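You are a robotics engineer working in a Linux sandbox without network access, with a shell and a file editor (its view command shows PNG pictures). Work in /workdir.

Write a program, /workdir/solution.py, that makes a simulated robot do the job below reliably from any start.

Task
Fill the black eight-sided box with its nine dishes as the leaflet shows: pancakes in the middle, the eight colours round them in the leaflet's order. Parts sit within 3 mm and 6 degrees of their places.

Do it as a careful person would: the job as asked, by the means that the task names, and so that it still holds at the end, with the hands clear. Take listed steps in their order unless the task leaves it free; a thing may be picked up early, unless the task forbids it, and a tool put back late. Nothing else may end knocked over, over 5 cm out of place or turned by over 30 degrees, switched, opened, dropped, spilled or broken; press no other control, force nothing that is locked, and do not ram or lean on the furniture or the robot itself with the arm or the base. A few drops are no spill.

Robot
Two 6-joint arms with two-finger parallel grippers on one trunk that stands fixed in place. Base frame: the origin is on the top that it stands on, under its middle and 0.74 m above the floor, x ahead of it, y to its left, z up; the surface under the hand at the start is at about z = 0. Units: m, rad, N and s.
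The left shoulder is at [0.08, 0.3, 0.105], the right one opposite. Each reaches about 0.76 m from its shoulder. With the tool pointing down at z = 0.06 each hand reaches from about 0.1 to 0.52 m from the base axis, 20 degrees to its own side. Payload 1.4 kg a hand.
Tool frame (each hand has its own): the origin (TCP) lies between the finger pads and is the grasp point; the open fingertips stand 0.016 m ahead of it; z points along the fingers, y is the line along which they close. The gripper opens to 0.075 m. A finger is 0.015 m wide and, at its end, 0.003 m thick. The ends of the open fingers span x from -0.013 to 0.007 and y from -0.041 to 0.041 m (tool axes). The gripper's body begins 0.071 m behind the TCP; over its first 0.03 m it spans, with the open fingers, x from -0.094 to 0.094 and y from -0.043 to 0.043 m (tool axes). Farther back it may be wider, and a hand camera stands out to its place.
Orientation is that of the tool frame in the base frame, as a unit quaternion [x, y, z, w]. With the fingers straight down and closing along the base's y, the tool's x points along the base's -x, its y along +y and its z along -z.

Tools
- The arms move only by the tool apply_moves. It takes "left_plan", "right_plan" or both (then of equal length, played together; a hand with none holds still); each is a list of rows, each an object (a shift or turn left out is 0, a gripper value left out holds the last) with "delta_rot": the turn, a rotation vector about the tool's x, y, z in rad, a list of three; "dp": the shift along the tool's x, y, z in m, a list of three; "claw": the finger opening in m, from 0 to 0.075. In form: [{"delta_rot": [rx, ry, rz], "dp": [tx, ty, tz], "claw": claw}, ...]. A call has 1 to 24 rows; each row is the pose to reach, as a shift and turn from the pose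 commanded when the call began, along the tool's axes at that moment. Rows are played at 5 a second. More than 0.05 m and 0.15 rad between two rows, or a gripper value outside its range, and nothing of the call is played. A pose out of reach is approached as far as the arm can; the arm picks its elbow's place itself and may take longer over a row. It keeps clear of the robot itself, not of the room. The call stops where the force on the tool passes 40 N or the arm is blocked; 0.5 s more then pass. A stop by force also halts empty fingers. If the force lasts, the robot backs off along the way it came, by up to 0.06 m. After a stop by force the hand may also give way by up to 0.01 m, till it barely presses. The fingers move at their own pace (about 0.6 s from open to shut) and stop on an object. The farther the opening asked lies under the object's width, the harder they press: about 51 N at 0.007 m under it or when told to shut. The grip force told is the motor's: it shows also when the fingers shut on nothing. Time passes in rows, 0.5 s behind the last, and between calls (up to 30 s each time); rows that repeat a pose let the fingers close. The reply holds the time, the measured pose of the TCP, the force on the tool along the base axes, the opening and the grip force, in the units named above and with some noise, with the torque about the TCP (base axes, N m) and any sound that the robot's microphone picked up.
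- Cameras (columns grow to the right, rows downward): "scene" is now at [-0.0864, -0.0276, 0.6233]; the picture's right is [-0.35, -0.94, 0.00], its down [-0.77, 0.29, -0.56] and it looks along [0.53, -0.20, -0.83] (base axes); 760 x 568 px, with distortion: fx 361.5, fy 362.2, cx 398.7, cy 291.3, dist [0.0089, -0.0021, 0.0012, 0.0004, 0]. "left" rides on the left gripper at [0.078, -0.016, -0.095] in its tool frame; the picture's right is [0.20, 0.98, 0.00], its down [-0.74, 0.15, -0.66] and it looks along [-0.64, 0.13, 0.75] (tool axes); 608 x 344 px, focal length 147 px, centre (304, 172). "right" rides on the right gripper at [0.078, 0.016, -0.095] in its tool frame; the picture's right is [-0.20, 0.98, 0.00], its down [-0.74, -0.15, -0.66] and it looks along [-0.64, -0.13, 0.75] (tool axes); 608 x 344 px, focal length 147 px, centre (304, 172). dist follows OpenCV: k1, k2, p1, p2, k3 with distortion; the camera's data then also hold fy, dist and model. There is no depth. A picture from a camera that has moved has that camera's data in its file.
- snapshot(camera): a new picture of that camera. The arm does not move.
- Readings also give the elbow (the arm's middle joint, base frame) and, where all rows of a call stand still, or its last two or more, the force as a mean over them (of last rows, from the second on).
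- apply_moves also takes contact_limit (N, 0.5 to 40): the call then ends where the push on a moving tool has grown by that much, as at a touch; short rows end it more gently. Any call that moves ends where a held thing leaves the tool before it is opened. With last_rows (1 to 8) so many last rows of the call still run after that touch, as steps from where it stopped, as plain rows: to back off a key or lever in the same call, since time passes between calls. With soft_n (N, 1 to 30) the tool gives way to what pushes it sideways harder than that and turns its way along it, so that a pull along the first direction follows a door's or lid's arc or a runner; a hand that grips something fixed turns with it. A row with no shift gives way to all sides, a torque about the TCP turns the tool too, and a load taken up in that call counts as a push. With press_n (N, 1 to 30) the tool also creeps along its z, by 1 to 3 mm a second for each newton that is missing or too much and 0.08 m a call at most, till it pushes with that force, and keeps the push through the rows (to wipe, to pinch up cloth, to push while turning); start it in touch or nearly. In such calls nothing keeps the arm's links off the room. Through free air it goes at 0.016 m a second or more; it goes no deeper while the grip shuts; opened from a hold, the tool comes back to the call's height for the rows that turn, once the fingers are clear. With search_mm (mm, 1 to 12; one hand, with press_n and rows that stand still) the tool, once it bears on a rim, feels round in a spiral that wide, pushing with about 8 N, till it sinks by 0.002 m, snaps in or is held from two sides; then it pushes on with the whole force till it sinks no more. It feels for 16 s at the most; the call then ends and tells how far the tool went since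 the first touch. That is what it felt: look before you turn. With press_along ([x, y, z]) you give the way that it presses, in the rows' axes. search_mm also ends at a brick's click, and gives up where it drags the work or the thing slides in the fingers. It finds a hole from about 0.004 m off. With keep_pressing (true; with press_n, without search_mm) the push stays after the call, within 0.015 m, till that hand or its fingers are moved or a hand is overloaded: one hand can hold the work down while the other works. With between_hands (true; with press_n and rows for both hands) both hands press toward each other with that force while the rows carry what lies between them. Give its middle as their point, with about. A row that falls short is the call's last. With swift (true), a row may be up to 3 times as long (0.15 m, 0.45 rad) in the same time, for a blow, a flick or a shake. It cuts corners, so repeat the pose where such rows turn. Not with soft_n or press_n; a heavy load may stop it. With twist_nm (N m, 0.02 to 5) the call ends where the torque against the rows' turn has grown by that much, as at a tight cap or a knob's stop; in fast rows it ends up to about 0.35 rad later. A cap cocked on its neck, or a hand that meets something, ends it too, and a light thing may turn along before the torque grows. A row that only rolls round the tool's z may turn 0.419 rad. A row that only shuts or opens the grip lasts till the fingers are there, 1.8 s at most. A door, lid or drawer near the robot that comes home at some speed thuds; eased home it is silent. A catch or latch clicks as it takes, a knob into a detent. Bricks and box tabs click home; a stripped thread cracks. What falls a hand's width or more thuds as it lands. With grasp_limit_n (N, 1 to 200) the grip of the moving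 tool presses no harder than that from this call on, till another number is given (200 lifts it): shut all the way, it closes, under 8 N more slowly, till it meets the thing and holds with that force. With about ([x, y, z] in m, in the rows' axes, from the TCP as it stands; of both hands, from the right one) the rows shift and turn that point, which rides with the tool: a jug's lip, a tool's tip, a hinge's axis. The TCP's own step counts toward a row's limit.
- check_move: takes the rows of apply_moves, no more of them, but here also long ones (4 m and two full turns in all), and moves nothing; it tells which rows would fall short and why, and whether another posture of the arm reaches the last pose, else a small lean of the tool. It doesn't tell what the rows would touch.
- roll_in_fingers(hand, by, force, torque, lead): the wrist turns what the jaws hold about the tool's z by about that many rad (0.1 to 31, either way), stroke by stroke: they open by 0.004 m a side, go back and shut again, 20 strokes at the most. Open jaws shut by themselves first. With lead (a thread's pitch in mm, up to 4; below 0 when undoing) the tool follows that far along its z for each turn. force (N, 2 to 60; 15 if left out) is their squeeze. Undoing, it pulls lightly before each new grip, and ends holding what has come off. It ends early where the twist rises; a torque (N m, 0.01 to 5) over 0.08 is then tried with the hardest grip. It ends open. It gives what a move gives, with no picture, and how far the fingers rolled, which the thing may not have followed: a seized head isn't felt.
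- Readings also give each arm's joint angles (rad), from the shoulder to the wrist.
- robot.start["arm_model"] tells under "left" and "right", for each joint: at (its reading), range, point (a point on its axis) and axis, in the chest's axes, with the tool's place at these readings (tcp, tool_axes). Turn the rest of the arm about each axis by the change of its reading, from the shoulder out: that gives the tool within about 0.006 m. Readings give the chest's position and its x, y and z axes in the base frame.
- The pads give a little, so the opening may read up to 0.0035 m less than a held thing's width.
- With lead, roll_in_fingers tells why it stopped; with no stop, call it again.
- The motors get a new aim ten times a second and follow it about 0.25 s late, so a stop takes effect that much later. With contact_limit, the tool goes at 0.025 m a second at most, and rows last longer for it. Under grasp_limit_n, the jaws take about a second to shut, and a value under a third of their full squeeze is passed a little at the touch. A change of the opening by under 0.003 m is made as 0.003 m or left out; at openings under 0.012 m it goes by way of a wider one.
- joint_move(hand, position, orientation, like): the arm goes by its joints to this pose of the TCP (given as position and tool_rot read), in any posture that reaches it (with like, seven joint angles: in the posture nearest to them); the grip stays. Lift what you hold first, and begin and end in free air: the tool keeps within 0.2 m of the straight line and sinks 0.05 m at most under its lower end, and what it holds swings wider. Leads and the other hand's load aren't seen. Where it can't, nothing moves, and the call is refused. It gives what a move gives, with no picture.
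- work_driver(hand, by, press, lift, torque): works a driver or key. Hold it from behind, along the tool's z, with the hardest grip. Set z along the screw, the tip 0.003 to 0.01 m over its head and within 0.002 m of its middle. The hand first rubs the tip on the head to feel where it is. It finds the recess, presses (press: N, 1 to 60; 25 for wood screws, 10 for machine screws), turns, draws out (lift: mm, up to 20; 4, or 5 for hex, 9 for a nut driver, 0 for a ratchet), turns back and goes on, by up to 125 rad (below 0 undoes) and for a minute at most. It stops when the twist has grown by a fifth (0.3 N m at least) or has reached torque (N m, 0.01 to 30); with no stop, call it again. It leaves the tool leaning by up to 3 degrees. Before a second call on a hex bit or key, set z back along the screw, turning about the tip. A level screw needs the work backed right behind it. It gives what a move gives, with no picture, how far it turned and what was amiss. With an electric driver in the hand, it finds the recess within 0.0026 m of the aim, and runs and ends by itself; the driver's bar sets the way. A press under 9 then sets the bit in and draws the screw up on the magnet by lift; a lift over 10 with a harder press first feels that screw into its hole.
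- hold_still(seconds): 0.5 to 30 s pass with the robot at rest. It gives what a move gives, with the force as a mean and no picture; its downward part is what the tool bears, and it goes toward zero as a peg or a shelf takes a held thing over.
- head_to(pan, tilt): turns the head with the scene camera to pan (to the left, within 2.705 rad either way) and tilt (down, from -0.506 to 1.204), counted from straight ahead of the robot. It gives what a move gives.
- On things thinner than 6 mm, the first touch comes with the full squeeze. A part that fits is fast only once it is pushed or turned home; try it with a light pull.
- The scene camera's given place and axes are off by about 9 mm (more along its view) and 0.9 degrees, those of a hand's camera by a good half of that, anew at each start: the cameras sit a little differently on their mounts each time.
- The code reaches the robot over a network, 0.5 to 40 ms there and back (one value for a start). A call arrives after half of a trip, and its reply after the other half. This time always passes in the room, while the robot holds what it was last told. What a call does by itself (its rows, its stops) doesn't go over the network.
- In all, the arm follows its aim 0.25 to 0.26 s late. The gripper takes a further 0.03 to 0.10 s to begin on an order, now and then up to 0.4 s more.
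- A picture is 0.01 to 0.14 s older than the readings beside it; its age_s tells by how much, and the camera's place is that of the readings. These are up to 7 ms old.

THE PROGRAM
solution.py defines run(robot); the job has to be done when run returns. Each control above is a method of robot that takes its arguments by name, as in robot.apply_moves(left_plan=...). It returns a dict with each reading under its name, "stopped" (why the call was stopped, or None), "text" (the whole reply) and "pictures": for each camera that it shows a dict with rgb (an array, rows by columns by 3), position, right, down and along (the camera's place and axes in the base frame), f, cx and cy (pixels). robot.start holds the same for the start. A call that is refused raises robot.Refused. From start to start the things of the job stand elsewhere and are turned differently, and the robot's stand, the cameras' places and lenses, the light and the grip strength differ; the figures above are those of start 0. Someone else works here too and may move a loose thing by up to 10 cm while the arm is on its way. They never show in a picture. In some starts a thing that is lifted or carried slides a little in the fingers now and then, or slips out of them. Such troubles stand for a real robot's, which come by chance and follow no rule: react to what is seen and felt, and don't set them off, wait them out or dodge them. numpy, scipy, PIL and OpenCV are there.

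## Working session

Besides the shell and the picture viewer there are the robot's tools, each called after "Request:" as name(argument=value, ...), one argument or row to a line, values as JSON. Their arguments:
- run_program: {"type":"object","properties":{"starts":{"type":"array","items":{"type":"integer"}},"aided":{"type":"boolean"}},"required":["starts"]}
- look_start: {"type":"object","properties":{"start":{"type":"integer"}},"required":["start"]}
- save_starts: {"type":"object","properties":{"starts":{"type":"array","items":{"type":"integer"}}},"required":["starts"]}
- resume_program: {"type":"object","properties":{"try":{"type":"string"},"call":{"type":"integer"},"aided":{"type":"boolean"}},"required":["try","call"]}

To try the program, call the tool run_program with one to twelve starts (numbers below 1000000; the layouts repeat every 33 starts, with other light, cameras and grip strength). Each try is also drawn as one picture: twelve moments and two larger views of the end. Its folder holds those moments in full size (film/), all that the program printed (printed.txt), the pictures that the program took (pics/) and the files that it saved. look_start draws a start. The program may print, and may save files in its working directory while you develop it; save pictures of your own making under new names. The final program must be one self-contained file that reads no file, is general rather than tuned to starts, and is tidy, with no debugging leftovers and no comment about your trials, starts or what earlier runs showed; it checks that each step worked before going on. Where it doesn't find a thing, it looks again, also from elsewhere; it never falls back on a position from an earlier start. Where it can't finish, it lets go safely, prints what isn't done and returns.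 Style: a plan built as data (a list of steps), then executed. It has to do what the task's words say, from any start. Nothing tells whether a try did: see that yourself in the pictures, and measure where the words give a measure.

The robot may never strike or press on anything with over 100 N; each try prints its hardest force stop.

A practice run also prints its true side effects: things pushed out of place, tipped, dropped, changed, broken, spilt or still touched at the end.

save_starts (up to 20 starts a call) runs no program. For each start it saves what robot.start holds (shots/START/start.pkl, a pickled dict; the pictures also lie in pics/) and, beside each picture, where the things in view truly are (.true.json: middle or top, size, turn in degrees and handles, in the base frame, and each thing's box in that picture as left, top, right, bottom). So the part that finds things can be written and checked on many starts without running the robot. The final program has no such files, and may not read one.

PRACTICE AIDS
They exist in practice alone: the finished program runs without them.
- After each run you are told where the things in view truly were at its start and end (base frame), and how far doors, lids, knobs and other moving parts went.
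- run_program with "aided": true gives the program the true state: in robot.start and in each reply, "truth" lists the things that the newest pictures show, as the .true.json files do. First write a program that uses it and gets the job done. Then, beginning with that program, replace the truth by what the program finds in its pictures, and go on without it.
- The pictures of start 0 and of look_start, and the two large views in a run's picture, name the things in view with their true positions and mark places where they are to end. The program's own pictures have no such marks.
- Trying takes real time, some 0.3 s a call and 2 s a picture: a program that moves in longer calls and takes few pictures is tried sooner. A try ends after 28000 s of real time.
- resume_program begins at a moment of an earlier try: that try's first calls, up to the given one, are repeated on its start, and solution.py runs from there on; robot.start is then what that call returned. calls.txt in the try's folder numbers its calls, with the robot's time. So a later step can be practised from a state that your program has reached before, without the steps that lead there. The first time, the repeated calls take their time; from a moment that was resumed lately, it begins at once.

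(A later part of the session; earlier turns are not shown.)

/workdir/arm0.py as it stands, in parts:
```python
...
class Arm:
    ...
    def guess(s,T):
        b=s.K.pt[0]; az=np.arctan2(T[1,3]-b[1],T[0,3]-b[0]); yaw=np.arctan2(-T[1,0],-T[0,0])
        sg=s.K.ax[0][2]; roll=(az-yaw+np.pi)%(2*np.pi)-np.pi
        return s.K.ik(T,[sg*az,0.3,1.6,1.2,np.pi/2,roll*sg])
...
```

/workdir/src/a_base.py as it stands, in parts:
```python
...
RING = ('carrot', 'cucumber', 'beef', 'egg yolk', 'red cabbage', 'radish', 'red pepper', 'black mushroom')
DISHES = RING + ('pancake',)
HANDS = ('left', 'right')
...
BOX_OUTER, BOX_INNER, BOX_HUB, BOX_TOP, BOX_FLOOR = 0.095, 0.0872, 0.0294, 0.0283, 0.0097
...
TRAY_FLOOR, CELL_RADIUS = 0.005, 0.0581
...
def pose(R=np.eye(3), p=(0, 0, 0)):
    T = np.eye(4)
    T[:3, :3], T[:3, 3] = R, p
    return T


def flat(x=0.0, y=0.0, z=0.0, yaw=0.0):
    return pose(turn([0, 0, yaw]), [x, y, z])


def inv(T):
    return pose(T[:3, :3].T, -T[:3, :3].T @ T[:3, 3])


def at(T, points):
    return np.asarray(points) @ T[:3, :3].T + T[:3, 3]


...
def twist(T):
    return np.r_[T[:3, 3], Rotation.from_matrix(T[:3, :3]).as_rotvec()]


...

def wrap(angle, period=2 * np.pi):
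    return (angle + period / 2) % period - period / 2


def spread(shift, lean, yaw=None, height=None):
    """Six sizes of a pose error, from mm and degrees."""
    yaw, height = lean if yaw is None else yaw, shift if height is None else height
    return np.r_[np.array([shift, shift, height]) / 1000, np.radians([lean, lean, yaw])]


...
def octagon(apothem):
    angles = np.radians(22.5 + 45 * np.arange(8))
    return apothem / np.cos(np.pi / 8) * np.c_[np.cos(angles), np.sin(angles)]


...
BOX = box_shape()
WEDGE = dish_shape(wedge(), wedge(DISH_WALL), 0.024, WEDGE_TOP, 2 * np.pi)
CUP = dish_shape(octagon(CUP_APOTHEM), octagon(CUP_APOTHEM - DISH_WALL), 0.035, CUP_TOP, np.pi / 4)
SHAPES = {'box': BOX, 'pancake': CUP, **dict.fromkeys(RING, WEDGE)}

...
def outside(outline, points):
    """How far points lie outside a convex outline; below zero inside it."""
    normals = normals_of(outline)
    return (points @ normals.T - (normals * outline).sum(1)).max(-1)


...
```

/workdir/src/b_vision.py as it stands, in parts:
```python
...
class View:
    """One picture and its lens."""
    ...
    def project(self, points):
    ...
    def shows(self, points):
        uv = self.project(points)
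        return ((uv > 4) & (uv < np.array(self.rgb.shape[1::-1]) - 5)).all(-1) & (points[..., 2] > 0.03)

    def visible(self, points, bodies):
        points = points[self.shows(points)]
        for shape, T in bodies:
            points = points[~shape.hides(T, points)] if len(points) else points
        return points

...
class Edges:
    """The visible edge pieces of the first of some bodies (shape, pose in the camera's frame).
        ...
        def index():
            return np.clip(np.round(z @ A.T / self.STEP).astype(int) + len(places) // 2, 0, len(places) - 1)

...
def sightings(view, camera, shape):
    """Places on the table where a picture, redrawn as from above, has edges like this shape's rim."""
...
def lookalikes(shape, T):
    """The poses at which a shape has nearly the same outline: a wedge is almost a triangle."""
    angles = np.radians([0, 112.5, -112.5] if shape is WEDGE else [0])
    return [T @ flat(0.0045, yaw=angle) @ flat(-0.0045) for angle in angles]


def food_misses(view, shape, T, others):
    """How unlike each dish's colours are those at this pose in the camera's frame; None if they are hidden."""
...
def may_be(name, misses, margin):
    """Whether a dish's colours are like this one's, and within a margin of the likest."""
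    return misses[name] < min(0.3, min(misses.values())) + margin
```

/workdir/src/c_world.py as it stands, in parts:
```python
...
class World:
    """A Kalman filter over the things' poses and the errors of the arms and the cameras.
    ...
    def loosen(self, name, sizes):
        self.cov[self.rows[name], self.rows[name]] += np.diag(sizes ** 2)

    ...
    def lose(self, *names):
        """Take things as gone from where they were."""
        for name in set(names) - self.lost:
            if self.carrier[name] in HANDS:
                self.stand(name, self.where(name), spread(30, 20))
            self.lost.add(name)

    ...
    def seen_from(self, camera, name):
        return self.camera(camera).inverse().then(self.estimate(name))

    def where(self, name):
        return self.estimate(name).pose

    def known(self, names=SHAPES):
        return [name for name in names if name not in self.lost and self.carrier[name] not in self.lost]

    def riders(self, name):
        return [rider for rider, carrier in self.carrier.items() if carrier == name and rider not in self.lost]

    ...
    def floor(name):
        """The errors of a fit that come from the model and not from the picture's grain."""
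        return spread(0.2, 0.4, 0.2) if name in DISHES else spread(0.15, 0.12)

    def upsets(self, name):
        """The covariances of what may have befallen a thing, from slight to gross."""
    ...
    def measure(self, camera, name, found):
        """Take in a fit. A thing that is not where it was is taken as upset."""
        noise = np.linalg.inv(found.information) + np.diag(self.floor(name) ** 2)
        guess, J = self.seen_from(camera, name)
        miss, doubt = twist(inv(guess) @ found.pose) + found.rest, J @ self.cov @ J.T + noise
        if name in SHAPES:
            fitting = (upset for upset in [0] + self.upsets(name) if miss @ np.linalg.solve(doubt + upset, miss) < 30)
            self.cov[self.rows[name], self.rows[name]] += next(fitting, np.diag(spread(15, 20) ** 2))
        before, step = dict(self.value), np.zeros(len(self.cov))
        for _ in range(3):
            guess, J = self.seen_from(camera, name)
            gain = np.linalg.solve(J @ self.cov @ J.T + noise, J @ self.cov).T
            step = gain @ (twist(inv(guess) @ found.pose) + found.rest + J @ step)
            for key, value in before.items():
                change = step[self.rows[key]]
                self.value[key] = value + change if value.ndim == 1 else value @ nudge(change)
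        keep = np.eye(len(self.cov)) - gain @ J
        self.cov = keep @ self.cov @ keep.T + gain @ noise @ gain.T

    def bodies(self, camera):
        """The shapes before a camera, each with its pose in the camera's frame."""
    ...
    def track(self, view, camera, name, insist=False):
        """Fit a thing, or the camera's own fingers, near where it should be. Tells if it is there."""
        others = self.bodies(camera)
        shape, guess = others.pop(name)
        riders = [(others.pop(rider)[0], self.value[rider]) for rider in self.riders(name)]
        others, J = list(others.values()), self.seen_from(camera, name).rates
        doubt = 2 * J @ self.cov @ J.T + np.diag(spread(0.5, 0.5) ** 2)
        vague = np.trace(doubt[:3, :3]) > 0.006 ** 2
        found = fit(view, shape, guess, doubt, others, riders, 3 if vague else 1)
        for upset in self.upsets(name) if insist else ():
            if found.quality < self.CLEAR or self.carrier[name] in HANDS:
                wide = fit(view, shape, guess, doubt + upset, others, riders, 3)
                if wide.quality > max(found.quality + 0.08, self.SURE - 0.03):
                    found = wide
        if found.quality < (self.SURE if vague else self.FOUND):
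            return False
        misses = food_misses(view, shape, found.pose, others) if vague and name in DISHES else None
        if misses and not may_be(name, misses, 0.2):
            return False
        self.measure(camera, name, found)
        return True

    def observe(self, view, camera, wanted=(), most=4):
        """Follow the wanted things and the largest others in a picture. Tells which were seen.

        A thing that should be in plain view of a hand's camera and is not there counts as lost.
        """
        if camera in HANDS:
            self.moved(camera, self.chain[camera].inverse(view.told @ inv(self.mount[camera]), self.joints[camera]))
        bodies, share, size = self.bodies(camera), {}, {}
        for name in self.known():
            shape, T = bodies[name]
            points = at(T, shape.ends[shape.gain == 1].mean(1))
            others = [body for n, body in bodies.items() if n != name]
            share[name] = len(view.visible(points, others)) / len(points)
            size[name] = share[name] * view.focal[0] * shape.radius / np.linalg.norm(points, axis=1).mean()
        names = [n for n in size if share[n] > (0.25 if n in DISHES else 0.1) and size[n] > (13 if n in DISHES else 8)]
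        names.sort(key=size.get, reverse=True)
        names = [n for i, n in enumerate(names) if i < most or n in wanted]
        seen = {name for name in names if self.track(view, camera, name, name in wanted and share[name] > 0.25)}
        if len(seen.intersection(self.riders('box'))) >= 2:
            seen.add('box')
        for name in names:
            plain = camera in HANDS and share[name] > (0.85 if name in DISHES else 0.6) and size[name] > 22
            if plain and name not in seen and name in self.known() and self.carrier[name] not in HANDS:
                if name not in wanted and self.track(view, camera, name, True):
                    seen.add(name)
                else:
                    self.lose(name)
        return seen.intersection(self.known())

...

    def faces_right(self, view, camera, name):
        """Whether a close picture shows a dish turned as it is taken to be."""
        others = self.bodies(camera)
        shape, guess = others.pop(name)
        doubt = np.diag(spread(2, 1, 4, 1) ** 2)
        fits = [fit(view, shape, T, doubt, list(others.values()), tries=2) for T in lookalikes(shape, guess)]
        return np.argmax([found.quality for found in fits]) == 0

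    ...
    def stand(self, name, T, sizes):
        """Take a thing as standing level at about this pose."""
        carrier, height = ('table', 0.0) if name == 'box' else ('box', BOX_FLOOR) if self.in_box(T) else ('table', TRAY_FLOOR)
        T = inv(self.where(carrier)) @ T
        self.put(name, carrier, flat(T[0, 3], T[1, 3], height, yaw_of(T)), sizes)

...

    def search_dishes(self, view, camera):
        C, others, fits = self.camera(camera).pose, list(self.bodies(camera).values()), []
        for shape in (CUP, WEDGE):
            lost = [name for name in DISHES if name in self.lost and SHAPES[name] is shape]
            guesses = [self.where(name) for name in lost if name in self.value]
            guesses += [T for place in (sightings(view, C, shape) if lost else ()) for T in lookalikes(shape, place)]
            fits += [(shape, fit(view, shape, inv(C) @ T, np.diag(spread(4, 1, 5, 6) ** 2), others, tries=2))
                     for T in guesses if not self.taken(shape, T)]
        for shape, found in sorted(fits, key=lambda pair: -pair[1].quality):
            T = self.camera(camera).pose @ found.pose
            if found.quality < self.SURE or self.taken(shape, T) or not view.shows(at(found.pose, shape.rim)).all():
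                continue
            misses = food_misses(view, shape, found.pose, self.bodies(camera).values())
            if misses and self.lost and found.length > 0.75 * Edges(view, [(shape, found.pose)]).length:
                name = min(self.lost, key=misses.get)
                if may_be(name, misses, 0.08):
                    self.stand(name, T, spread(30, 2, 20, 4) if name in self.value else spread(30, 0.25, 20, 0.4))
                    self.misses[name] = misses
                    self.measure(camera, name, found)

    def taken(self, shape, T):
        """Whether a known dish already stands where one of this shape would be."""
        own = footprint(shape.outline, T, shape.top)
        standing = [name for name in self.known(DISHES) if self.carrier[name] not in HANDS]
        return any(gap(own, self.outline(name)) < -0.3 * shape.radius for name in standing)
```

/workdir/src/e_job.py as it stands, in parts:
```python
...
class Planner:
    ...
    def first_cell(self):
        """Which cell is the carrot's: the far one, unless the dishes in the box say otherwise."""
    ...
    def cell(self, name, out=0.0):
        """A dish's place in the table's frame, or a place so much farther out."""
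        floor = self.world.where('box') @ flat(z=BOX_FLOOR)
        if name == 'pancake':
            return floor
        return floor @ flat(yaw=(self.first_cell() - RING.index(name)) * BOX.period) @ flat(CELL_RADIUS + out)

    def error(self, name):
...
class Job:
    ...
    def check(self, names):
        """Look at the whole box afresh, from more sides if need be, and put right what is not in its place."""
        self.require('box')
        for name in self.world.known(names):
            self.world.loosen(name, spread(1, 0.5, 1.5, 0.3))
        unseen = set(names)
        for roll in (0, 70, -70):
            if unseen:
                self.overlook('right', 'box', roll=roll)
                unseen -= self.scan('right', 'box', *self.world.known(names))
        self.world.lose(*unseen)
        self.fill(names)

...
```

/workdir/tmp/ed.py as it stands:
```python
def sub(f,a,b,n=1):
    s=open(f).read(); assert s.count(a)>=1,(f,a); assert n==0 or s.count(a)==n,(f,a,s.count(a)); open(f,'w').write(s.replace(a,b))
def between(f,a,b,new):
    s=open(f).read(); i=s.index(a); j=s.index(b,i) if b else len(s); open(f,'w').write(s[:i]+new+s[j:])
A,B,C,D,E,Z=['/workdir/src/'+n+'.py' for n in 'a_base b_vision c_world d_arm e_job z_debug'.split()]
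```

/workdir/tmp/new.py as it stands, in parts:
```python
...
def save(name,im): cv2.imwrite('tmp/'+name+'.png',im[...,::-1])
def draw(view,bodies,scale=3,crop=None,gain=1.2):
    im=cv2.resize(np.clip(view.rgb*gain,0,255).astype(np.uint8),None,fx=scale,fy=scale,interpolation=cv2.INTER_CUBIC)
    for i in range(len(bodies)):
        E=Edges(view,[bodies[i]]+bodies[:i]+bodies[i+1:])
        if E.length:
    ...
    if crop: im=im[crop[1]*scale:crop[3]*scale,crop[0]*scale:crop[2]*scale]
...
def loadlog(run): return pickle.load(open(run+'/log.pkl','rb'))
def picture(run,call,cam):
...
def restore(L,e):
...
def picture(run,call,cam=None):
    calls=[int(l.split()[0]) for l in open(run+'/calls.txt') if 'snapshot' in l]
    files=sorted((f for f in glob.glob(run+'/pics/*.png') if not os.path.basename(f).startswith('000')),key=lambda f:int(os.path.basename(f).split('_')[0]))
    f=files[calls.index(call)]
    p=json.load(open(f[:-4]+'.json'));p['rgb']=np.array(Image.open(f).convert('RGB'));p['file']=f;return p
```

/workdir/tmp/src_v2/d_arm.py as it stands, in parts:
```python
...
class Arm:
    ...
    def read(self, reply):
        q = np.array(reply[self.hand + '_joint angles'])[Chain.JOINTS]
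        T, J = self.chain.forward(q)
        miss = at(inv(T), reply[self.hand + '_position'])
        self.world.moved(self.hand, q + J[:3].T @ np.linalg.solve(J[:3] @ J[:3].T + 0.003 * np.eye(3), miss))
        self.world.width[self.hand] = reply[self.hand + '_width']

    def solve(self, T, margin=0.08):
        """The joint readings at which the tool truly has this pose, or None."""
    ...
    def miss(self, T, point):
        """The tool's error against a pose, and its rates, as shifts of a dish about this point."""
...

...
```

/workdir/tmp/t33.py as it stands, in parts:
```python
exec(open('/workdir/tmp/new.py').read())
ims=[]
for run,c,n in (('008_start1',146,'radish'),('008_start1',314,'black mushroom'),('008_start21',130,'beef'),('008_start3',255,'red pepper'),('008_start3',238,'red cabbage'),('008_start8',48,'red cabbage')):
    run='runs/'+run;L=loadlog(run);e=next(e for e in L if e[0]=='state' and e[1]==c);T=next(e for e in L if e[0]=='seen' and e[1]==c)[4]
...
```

View /workdir/tmp/a.png

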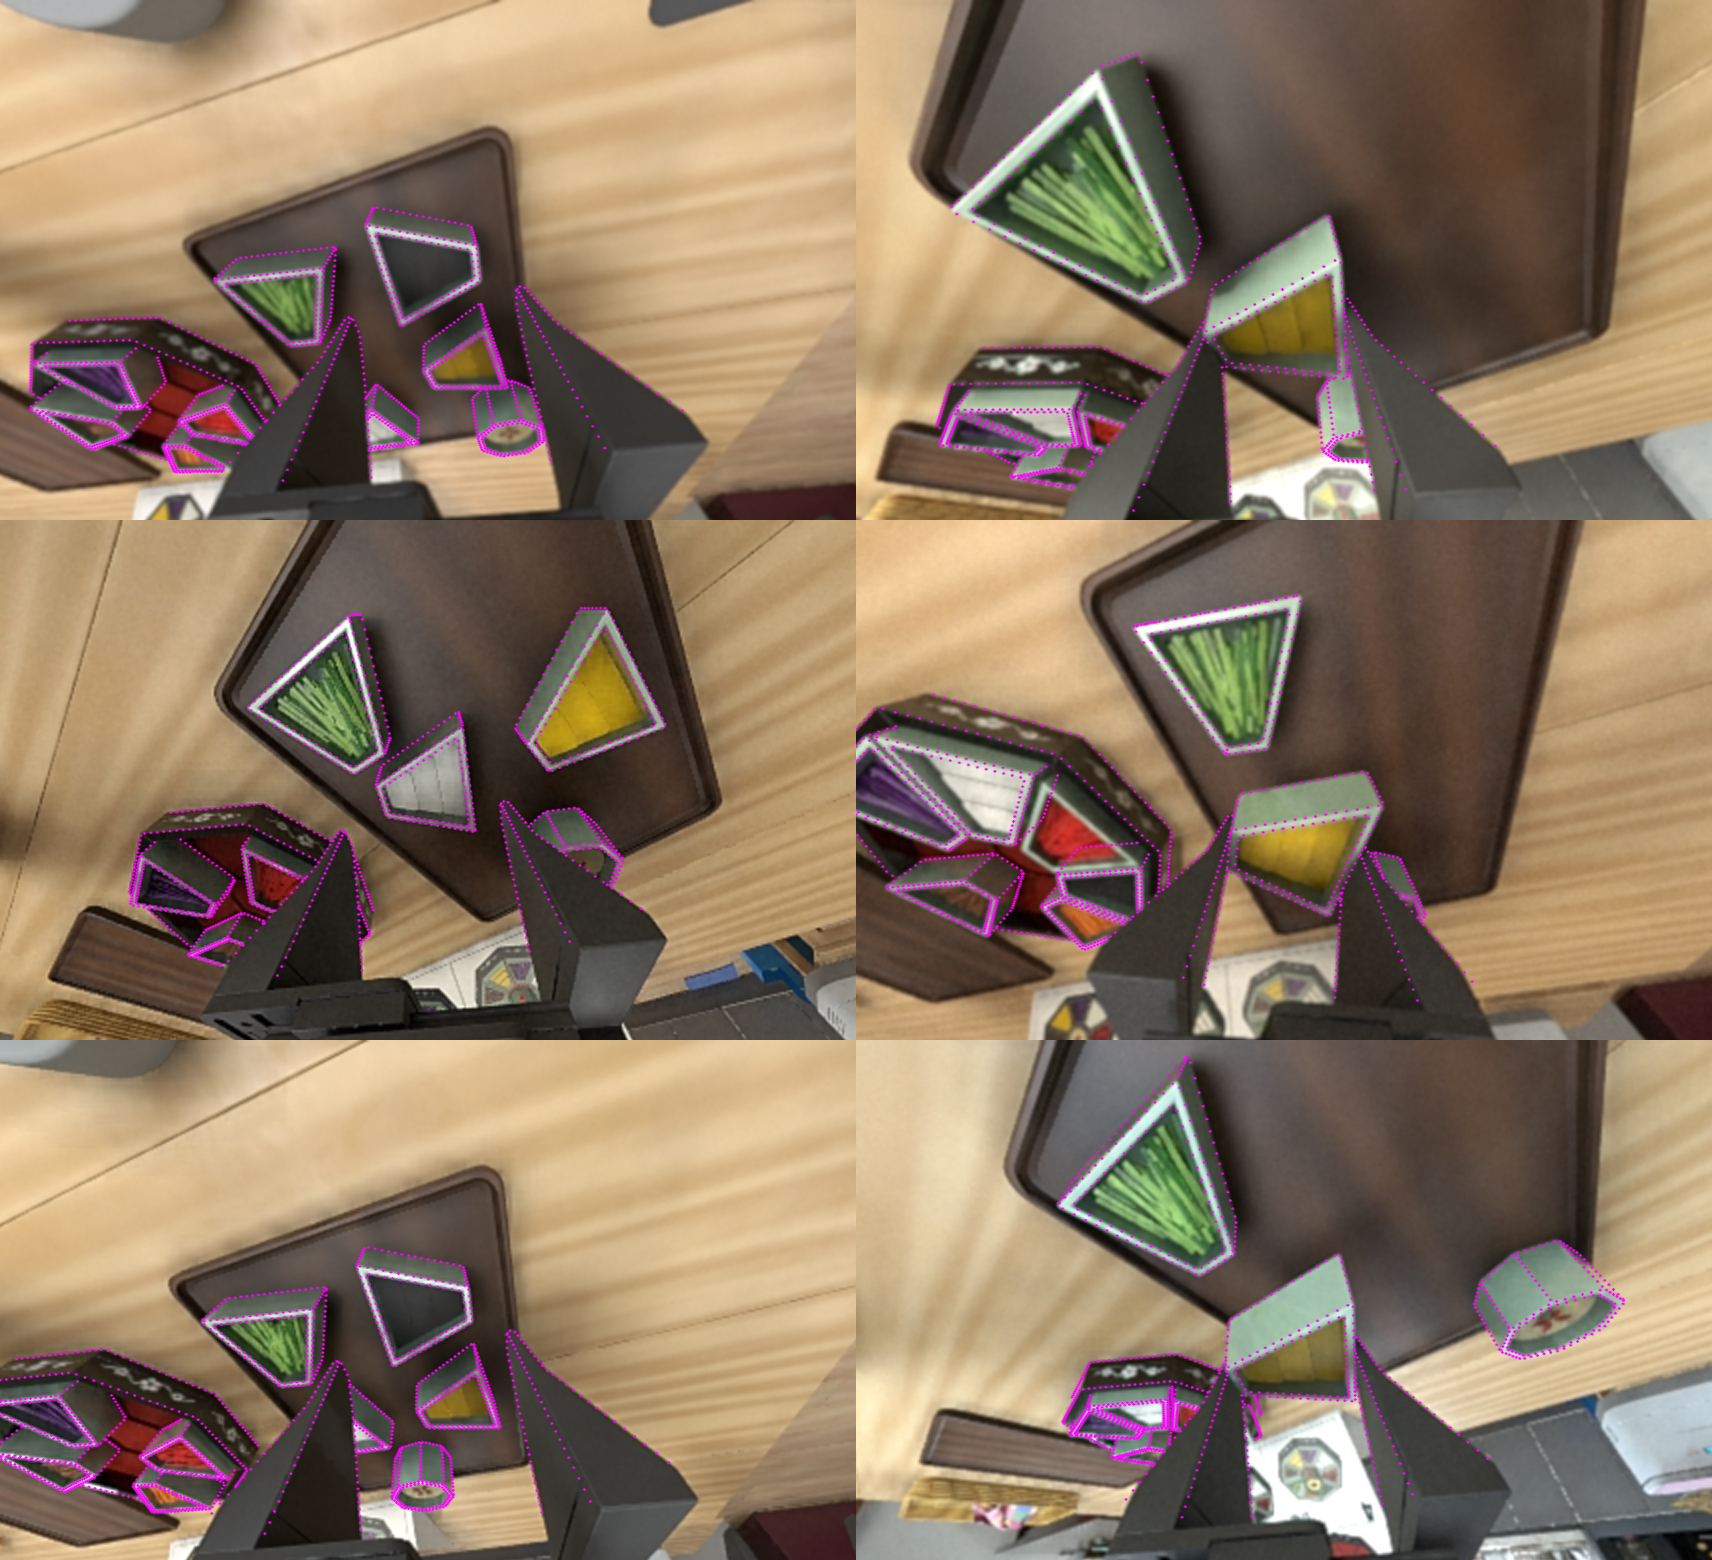

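```bash
cd /workdir && export OMP_NUM_THREADS=1; grep "^\[4[89][0-9] " runs/009_start9/notes.txt | cut -c1-150; cat > tmp/t34.py <<'E'
exec(open('/workdir/tmp/new.py').read())
ims=[]
for arg in sys.argv[1:]:
    run,c,n=arg.split(':');run='runs/'+run.replace('_','_start');c=int(c);L=loadlog(run);e=next(e for e in L if e[0]=='state' and e[1]==c)
    w=restore(L,e);v=View(picture(run,c));n=next(k for k in SHAPES if n in k);before=w.value[n]
    pf=fit
    def fit(view,shape,guess,*a,**k):
        f=pf(view,shape,guess,*a,**k)
        if np.linalg.norm(guess[:3,3]-w.seen_from(e[2],n).pose[:3,3])<1e-6: print('  fit q %.2f len %.0f'%(f.quality,f.length),twist(inv(guess)@f.pose)*[1e3,1e3,1e3,57,57,57])
        return f
    print(arg,e[3]);w.observe(v,e[2],e[3],9);fit=pf
    B=w.bodies(e[2]);uv=v.project(at(B[n][1],B[n][0].middle)).astype(int);crop=(uv[0]-52,uv[1]-48,uv[0]+52,uv[1]+48)
    raw=cv2.resize(np.clip(255*(v.rgb/255)**.75,0,255).astype(np.uint8),None,fx=4,fy=4,interpolation=cv2.INTER_CUBIC)[crop[1]*4:crop[3]*4,crop[0]*4:crop[2]*4]
    ims.append(np.vstack([raw,draw(v,list(B.values()),4,crop)]))
save('a',np.hstack(ims))
E
python3 tmp/t34.py 009_9:491:radish 009_9:495:cabbage 009_9:379:mushroom 009_10:433:carrot
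```

```text
[484 759s]   steer 0.9/1.0 [ 0.46  0.41  0.59 -0.06  0.11  0.07] calls 10
[486 762s]   steer 0.8/1.2 [0.26 0.72 0.02 0.05 0.02 0.17] calls 2
[487 764s]   grip 0.065 0.0649
[489 766s] RELEASED pancake box [1.13 0.43 0.29] True
[491 770s]   UPSET radish box q 0.66 chi 91 [ 1.56  5.65  6.09 -0.63  1.58  0.18]
[491 770s] search right still lost []
[493 776s]   UPSET radish box q 0.46 chi 32 [ 3.3   1.2   0.03  0.92 -1.15  0.41]
[493 776s] search right still lost []
[493 776s] TROUBLE no way to the box for: radish
[495 778s]   UPSET radish box q 0.75 chi 47 [-7.81 -2.35  2.96 -1.86  1.7  -1.31]
[495 778s]   UPSET red cabbage box q 0.73 chi 164 [ 2.82  6.24  4.26 10.43 -6.19  0.21]
[495 778s] search right still lost []
[497 783s] search right still lost []
[499 785s] search right still lost []
[499 785s] TROUBLE no way to the box for: red cabbage, radish
009_9:491:radish ('box', 'carrot', 'cucumber', 'beef', 'egg yolk', 'red cabbage', 'radish', 'red pepper', 'black mushroom', 'pancake')
  fit q 0.57 len 378 [-2.24  1.32  0.61 -1.07 -0.3   0.43]
  fit q 0.60 len 363 [ 1.41  3.54 -0.53  0.09  0.33  0.28]
  fit q 0.66 len 401 [ 1.61  5.57  5.99 -0.71  1.53  0.17]
009_9:495:cabbage ('box', 'carrot', 'cucumber', 'beef', 'egg yolk', 'red cabbage', 'radish', 'red pepper', 'black mushroom', 'pancake')
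  fit q 0.60 len 387 [-0.33 -0.17 -0.99 -0.4   0.4  -0.17]
  fit q 0.60 len 387 [-0.36 -0.13 -0.99 -0.31  0.45 -0.16]
  fit q 0.73 len 387 [ 2.71  6.17  4.18 10.33 -6.    0.2 ]
009_9:379:mushroom ('cucumber',)
  fit q 0.43 len 156 [-0.21 -0.64 -0.04  0.73 -0.33 -0.02]
  fit q 0.44 len 156 [ 0.19 -0.43  0.02  0.81 -0.09  0.04]
  fit q 0.45 len 156 [ 0.27 -1.69 -0.38  0.53 -0.18  0.7 ]
  fit q 0.49 len 142 [ 0.54  0.31 -1.62  5.17 -1.58 -1.21]Traceback (most recent call last):
  File "/workdir/tmp/t34.py", line 12, in <module>
    B=w.bodies(e[2]);uv=v.project(at(B[n][1],B[n][0].middle)).astype(int);crop=(uv[0]-52,uv[1]-48,uv[0]+52,uv[1]+48)
                                     ~^^^
KeyError: 'black mushroom'
```

View /workdir/tmp/a.png

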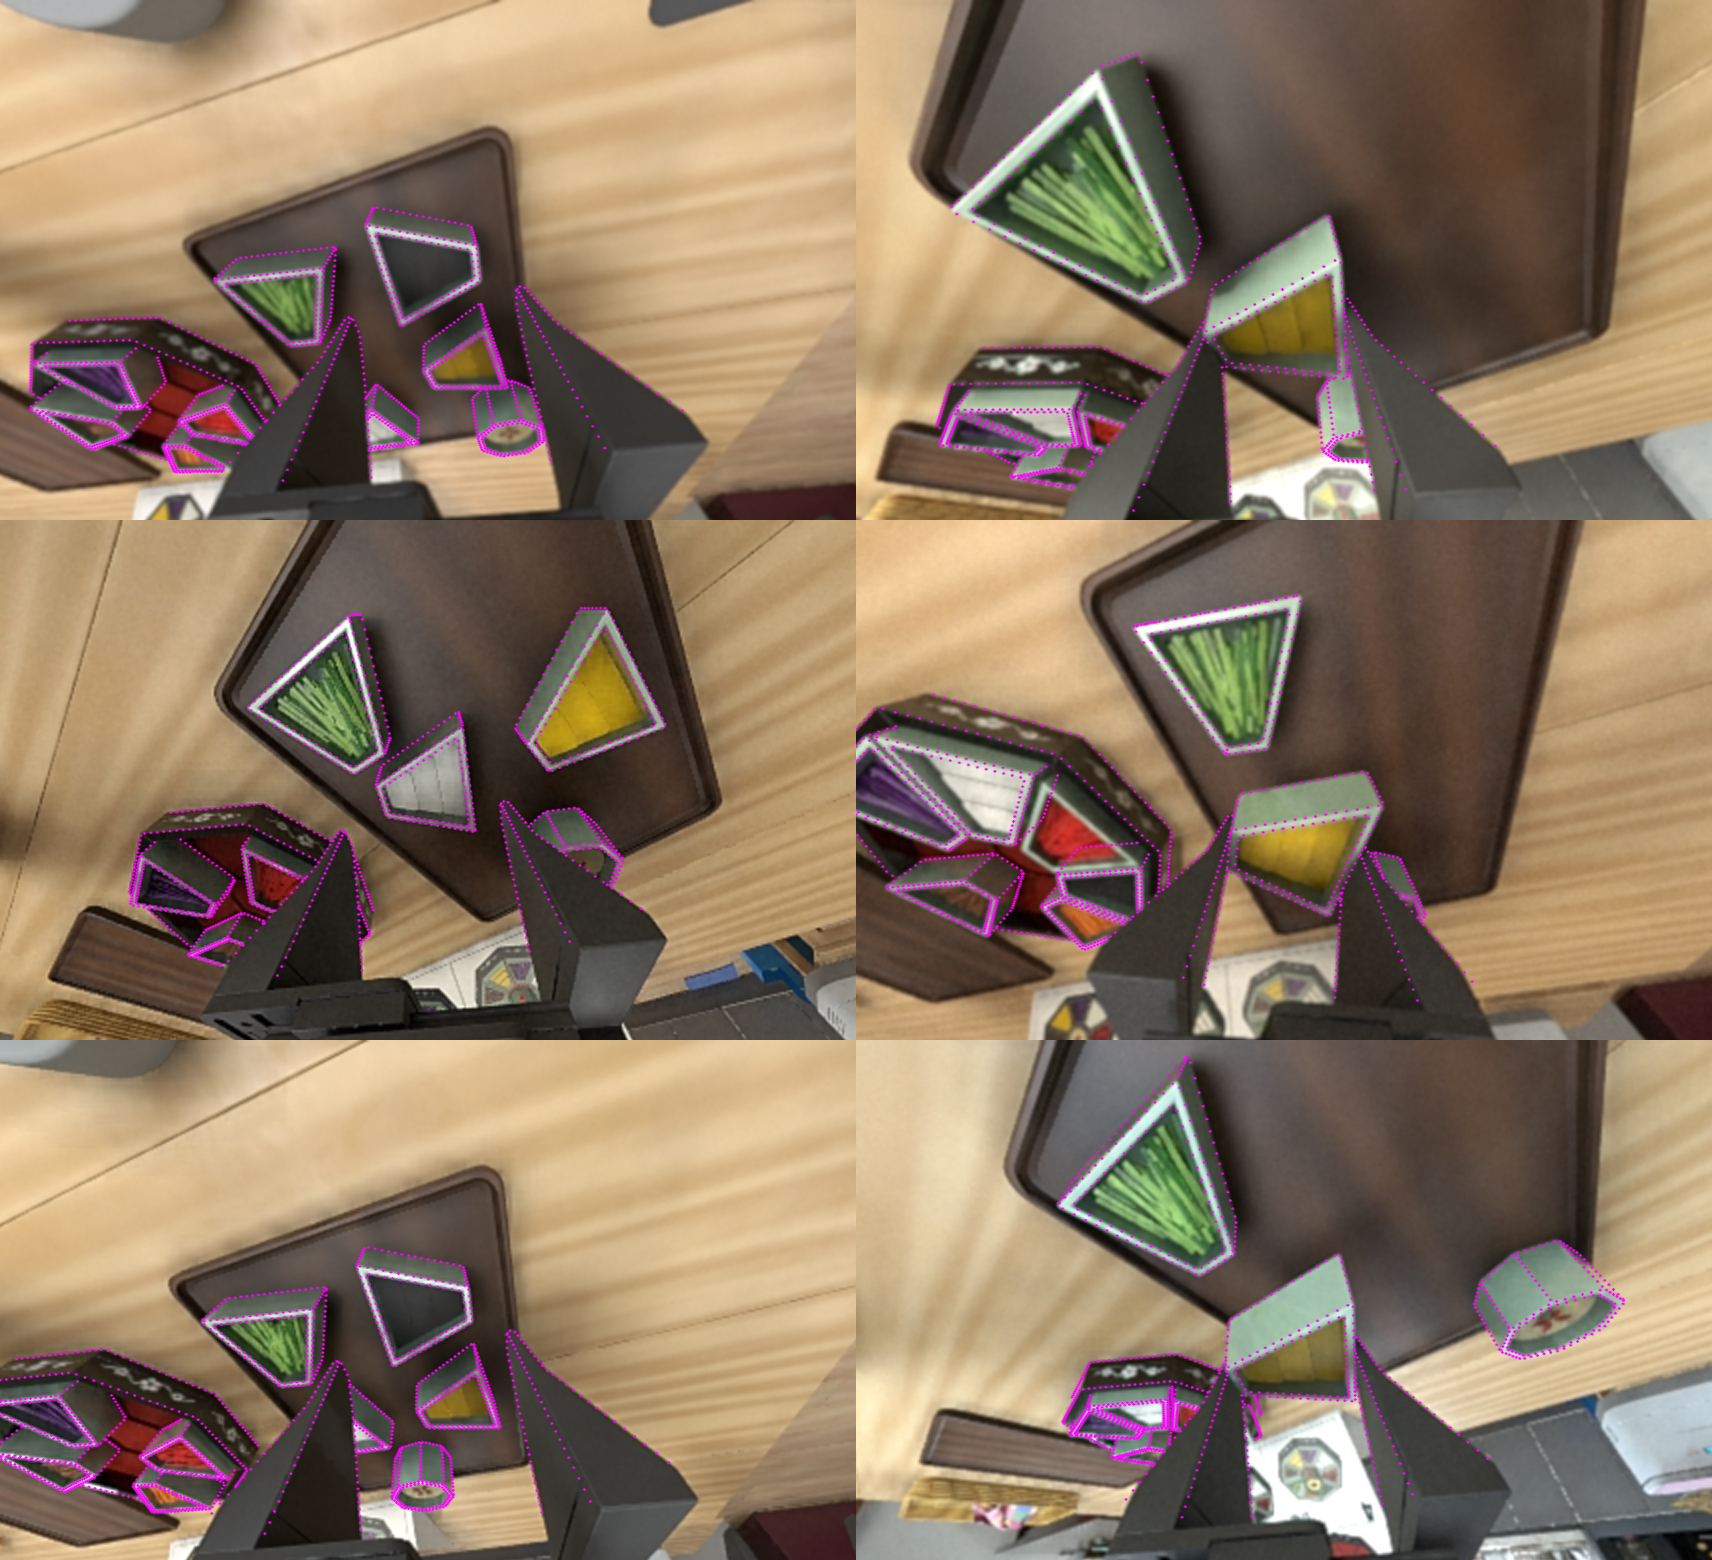

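```bash
cd /workdir && export OMP_NUM_THREADS=1; python3 tmp/t34.py 009_9:491:radish 009_9:495:cabbage 009_10:433:carrot | tail -4 && python3 -c "
import cv2;a=cv2.imread('/workdir/tmp/a.png');print(a.shape)"
```

```text
  fit q 0.41 len 231 [0.07 0.57 0.24 0.28 0.03 0.01]
  fit q 0.41 len 231 [-0.07  0.34  0.15  0.29  0.12  0.01]
  fit q 0.53 len 238 [ 0.36  8.09 -0.2  -0.32 -0.73 -0.18]
  fit q 0.46 len 226 [ 1.9   8.5   0.5   3.93 -4.59  0.99]
(768, 1248, 3)
```

View /workdir/tmp/a.png

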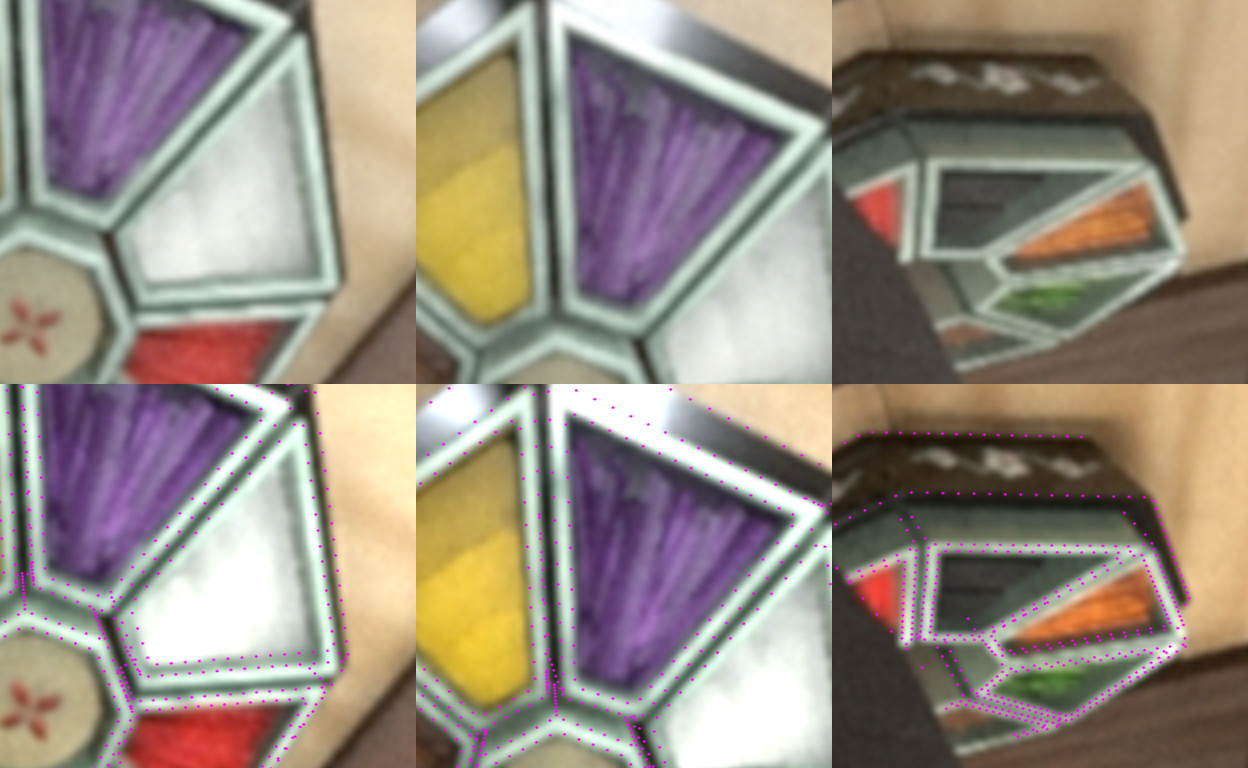

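```bash
cd /workdir && export OMP_NUM_THREADS=1; python3 - <<'E'
exec(open('/workdir/tmp/new.py').read())
run='runs/009_start5';L=loadlog(run);ims=[]
S=[e for e in L if e[0]=='seen' and 305<e[1]<347]
for e in S: print(e[1],e[2],e[4].get('cucumber',{}).get('centre'),e[4].get('cucumber',{}).get('tilt'),end=' | ')
for c in (312,324,327,313):
    p=picture(run,c)['rgb'];ims.append(p if p.shape[0]==344 else p[170:514,100:708])
save('a',np.vstack([np.hstack(ims[:2]),np.hstack(ims[2:])]))
E
```

```text
308 right [0.174, 0.005, 0.076] 0 | 312 right [0.199, -0.078, 0.027] 63 | 313 scene [0.199, -0.078, 0.027] 63 | 316 right [0.199, -0.078, 0.027] 63 | 317 scene [0.199, -0.078, 0.027] 63 | 319 right [0.199, -0.078, 0.027] 63 | 320 scene [0.199, -0.078, 0.027] 63 | 322 right [0.199, -0.078, 0.027] 63 | 323 scene [0.199, -0.078, 0.027] 63 | 325 right [0.199, -0.078, 0.027] 63 | 326 scene [0.199, -0.078, 0.027] 63 | 328 right [0.199, -0.078, 0.027] 63 | 329 scene [0.199, -0.078, 0.027] 63 | 331 right [0.199, -0.078, 0.027] 63 | 332 scene [0.199, -0.078, 0.027] 63 | 334 left [0.199, -0.078, 0.027] 63 | 336 left [0.199, -0.078, 0.027] 63 | 339 left [0.199, -0.078, 0.027] 63 | 341 left [0.199, -0.078, 0.027] 63 | 343 left [0.199, -0.078, 0.027] 63 | 344 scene [0.199, -0.078, 0.027] 63 | Traceback (most recent call last):
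  File "<stdin>", line 6, in <module>
  File "<string>", line 32, in picture
ValueError: 324 is not in list
```

```bash
cd /workdir && export OMP_NUM_THREADS=1; python3 - <<'E'
exec(open('/workdir/tmp/new.py').read())
run='runs/009_start5';L=loadlog(run);ims=[]
for c in (312,322,325,313):
    p=picture(run,c)['rgb'];ims.append(p if p.shape[0]==344 else cv2.resize(p[250:422,200:504],(608,344)))
save('a',np.vstack([np.hstack(ims[:2]),np.hstack(ims[2:])]))
for r,c in (('009_start5',309),('009_start9',30),('009_start14',314),('008_start21',319),('008_start21',530)):
    L=loadlog('runs/'+r);C={e[1]:e for e in L if e[0]=='call'};h='left' if 'left_plan' in C[c][3] else 'right'
    g=max(k for k in C if k<c and C[k][3].get(h+'_plan') and C[k][3][h+'_plan'][0]['claw']<0.05 and not(C[k-1][4][h+'_width']<0.056 and C[k-1][4][h+'_width']>0.05))
    print(r,'grip call',g,'t',C[g][4].get('t'),[(k,C[k][2],len(C[k][3].get(h+'_plan',[])),np.round(np.subtract(C[k][4][h+'_position'],C[g][4][h+'_position'])*1e3)) for k in range(g+1,c+1) if C[k][2]!='snapshot'])
E
```

```text
Traceback (most recent call last):
  File "<stdin>", line 8, in <module>
  File "<stdin>", line 8, in <genexpr>
KeyError: 'right_width'
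```

View /workdir/tmp/a.png

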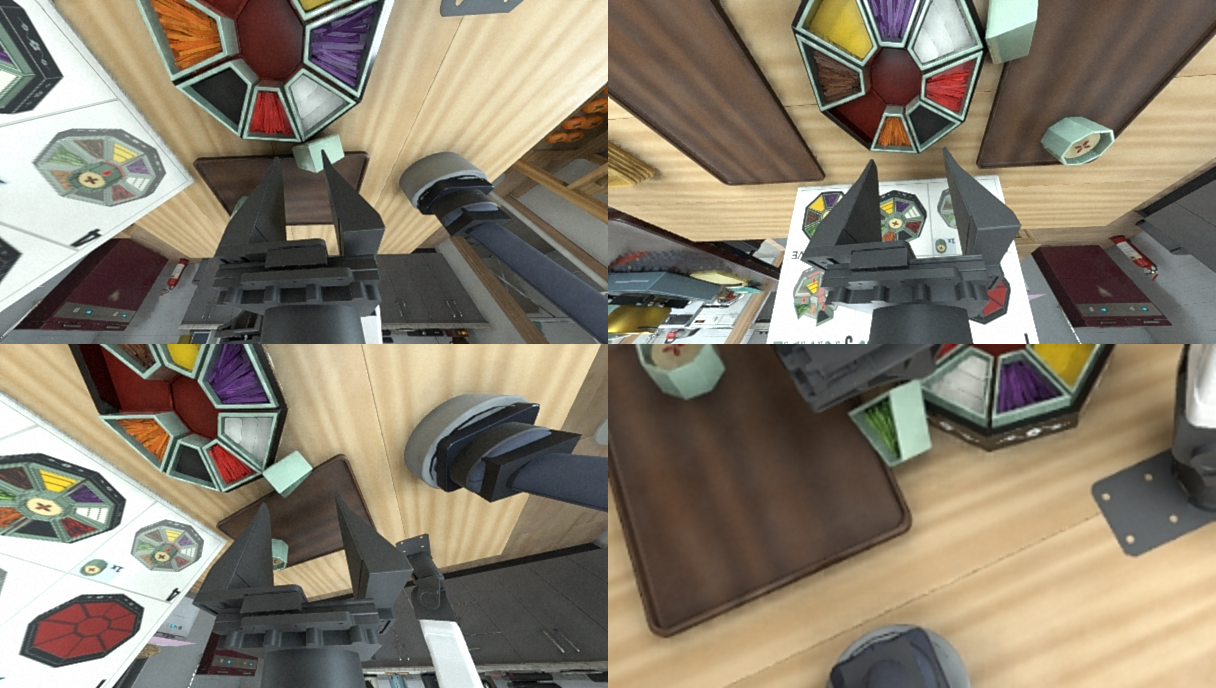

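```bash
cd /workdir && python3 - <<'EOF'
exec(open('/workdir/tmp/ed.py').read())
sub(A,"def wrap(",'''def slant_of(T):
    """For a pose in a camera's frame, the angle between its upright and the way to the camera."""
    return np.arccos(-T[:3, 2] @ T[:3, 3] / np.linalg.norm(T[:3, 3]))


def wrap(''')
sub(A,"SHAPES = {'box'","CELLS = [flat(z=BOX_FLOOR, yaw=k * BOX.period) @ flat(CELL_RADIUS) for k in range(8)]\nSHAPES = {'box'")
sub(C,'''        if name in SHAPES:
            fitting = (upset for upset in [0] + self.upsets(name) if miss @ np.linalg.solve(doubt + upset, miss) < 30)
            self.cov[self.rows[name], self.rows[name]] += next(fitting, np.diag(spread(15, 20) ** 2))
''','''        if name in SHAPES and miss @ np.linalg.solve(doubt, miss) > 30:
            fitting = (upset for upset in self.upsets(name) if miss @ np.linalg.solve(doubt + upset, miss) < 30)
            self.cov[self.rows[name], self.rows[name]] += next(fitting, np.diag(spread(15, 20) ** 2))
            if camera in HANDS and self.carrier[name] != camera:
                self.loosen((camera, 'play'), 2 * self.ARM_ERRORS['play'])
''')
sub(C,"Take in a fit. A thing that is not where it was is taken as upset.","Take in a fit. Where it is far from what was expected, the thing or the arm has been upset.")
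sub(C,'''                if wide.quality > max(found.quality + 0.08, self.SURE - 0.03):
                    found = wide
''','''                clash = name in DISHES and self.clash(shape, self.camera(camera).pose @ wide.pose, name) > 0.0018
                if wide.quality > max(found.quality + 0.08, self.SURE - 0.03) and not clash:
                    found = wide
''')
between(C,"        bodies, share, size = self.bodies(camera)","    def faces_right(",'''        bodies, share, size, plain = self.bodies(camera), {}, {}, set()
        for name in self.known():
            shape, T = bodies[name]
            points = at(T, shape.ends[shape.gain == 1].mean(1))
            share = len(view.visible(points, [body for n, body in bodies.items() if n != name])) / len(points)
            pixels = share * view.focal[0] * shape.radius / np.linalg.norm(points, axis=1).mean()
            crowded = self.carrier[name] == 'box'
            if share > (0.25 if name in DISHES else 0.1) and pixels > (13 if name in DISHES else 8):
                size[name] = pixels
            if share > (0.85 if name in DISHES else 0.6) and pixels > 22 and slant_of(T) < (0.8 if crowded else 1.1):
                plain.add(name)
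        names = [n for i, n in enumerate(sorted(size, key=size.get, reverse=True)) if i < most or n in wanted]
        seen = {name for name in names if self.track(view, camera, name, name in wanted and size[name] > 13)}
        if len(seen.intersection(self.riders('box'))) >= 2:
            seen.add('box')
        for name in names if camera in HANDS else ():
            if name in plain - seen and name in self.known() and self.carrier[name] not in HANDS:
                if name not in wanted and self.track(view, camera, name, True):
                    seen.add(name)
                else:
                    self.lose(name)
        return seen.intersection(self.known())

    def review(self, view, camera, names):
        """Lose those standing dishes whose food, over the last pictures, is more like another's."""
        bodies = self.bodies(camera)
        for name in self.known(DISHES):
            if name in names and self.carrier[name] not in HANDS and slant_of(bodies[name][1]) < 0.8:
                misses = food_misses(view, *bodies[name], [body for n, body in bodies.items() if n != name])
                if misses and min(misses.values()) < 0.3:
                    self.misses[name] = {food: (miss + self.misses[name][food]) / 2 for food, miss in misses.items()}
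                if not may_be(name, self.misses[name], 0.08):
                    self.lose(name)

''')
sub(C,"bodies, share, size, plain = self.bodies(camera), {}, {}, set()","bodies, size, plain = self.bodies(camera), {}, set()")
between(C,"    def search_dishes(",None,'''    def search_dishes(self, view, camera):
        """Fit the lost dishes where they were, in the box's cells, and wherever the picture suggests one."""
        C, others, fits = self.camera(camera).pose, list(self.bodies(camera).values()), []
        for shape, cells in ((CUP, [flat(z=BOX_FLOOR)]), (WEDGE, CELLS)):
            lost = [name for name in DISHES if name in self.lost and SHAPES[name] is shape]
            if lost:
                likely = [self.where(name) for name in lost if name in self.value] + [self.where('box') @ T for T in cells]
                guesses = [(T, spread(1.5, 0.7, 2, 1)) for T in likely]
                guesses += [(T, spread(4, 1, 5, 6)) for place in sightings(view, C, shape) for T in lookalikes(shape, place)]
                fits += [(shape, fit(view, shape, inv(C) @ T, np.diag(sizes ** 2), others, tries=2))
                         for T, sizes in guesses if self.clash(shape, T) < 0.012]
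        for shape, found in sorted(fits, key=lambda pair: -pair[1].quality):
            T = self.camera(camera).pose @ found.pose
            whole = view.shows(at(found.pose, shape.rim)).all() and slant_of(found.pose) < 1.05
            if found.quality < self.SURE or not whole or self.clash(shape, T) > 0.0028:
                continue
            misses = food_misses(view, shape, found.pose, self.bodies(camera).values())
            if misses and self.lost and found.length > 0.75 * Edges(view, [(shape, found.pose)]).length:
                name = min(self.lost, key=misses.get)
                if may_be(name, misses, 0.08):
                    self.stand(name, T, spread(30, 2, 20, 4) if name in self.value else spread(30, 0.25, 20, 0.4))
                    self.misses[name] = misses
                    self.measure(camera, name, found)

    def clash(self, shape, T, but=None):
        """How deep a dish at this pose would reach into a standing one, or into the box's wall."""
        points, depths = at(T, np.vstack([shape.ends[:, 0], shape.middle])), [0.0]
        for name in self.known():
            if name != but and self.carrier[name] not in HANDS:
                local = at(inv(self.where(name)), points)
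                inside = [-outside(SHAPES[name].outline, local[:, :2]), SHAPES[name].top - local[:, 2], local[:, 2] + 0.01]
                if name == 'box':
                    inside.append(outside(octagon(BOX_INNER), local[:, :2]))
                depths.append(np.min(inside, axis=0).max())
        return max(depths)

''')
sub(E,'''        floor = self.world.where('box') @ flat(z=BOX_FLOOR)
        if name == 'pancake':
            return floor
        return floor @ flat(yaw=(self.first_cell() - RING.index(name)) * BOX.period) @ flat(CELL_RADIUS + out)
''','''        if name == 'pancake':
            return self.world.where('box') @ flat(z=BOX_FLOOR)
        return self.world.where('box') @ CELLS[self.first_cell() - RING.index(name)] @ flat(out)
''')
sub(E,'''        for name in self.world.known(names):
            self.world.loosen(name, spread(1, 0.5, 1.5, 0.3))
''','''        for name in self.world.known(names):
            self.world.loosen(name, spread(0.4, 0.2, 0.6, 0.2))
''')
EOF
cat > tmp/replay.py <<'E'
# replays each logged picture from its logged state with the present code; lists upsets and losses that the truth does not bear out
exec(open('/workdir/tmp/new.py').read())
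pm=World.measure;ev=[]
def measure(w,camera,name,found):
    noise=np.linalg.inv(found.information)+np.diag(w.floor(name)**2);guess,J=w.seen_from(camera,name);miss=twist(inv(guess)@found.pose)+found.rest
    chi=miss@np.linalg.solve(J@w.cov@J.T+noise,miss)
    if chi>30 and name in SHAPES and w.carrier[name] not in HANDS: ev.append('UPSET %s %s q%.2f chi%.0f %s'%(name,w.carrier[name],found.quality,chi,(miss*[1e3,1e3,1e3,57,57,57]).round()))
    pm(w,camera,name,found)
World.measure=measure
for arg in sys.argv[1:]:
    run,a,b=(arg.split(':')+['0','9999'])[:3];run='runs/'+run.replace('_','_start');L=loadlog(run)
    for e in L:
        if e[0]=='state' and int(a)<=e[1]<=int(b) and e[2]!='scene':
            w=restore(L,e);v=View(picture(run,e[1]));ev.clear();lost=set(w.lost)
            seen=w.observe(v,e[2],e[3],10);l1=w.lost-lost;w.review(v,e[2],seen)
            if ev or w.lost-lost or set(e[3])-seen: print(run[5:],e[1],'lost',l1,'by colour',w.lost-lost-l1,'unseen',set(e[3])-seen,*ev)
E
export OMP_NUM_THREADS=1; (timeout 570 python3 tmp/replay.py 009_9:0:491 009_12:0:198 009_11 009_4 > tmp/o0.txt & timeout 570 python3 tmp/replay.py 009_14:0:269 009_10:0:433 009_7 009_15 > tmp/o1.txt; wait); cat tmp/o0.txt tmp/o1.txt | sed "s/set()/-/g" | cut -c1-200
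```

```text
009_start9 20 lost {'red pepper'} by colour - unseen {'red pepper'}
009_start9 290 lost - by colour - unseen {'box'}
009_start4 285 lost - by colour - unseen - UPSET box table q0.50 chi66 [-0.  2.  1.  0. -1. -0.]
009_start10 19 lost {'red pepper'} by colour - unseen {'red pepper'}
009_start10 243 lost - by colour - unseen {'box'}
009_start7 403 lost - by colour - unseen {'box'}
009_start7 407 lost - by colour - unseen {'box'}
009_start15 133 lost - by colour - unseen - UPSET carrot box q0.76 chi38 [-1. -1.  3. -1.  2.  0.]
009_start15 511 lost - by colour - unseen {'box'}
009_start15 515 lost - by colour - unseen {'box'}
```

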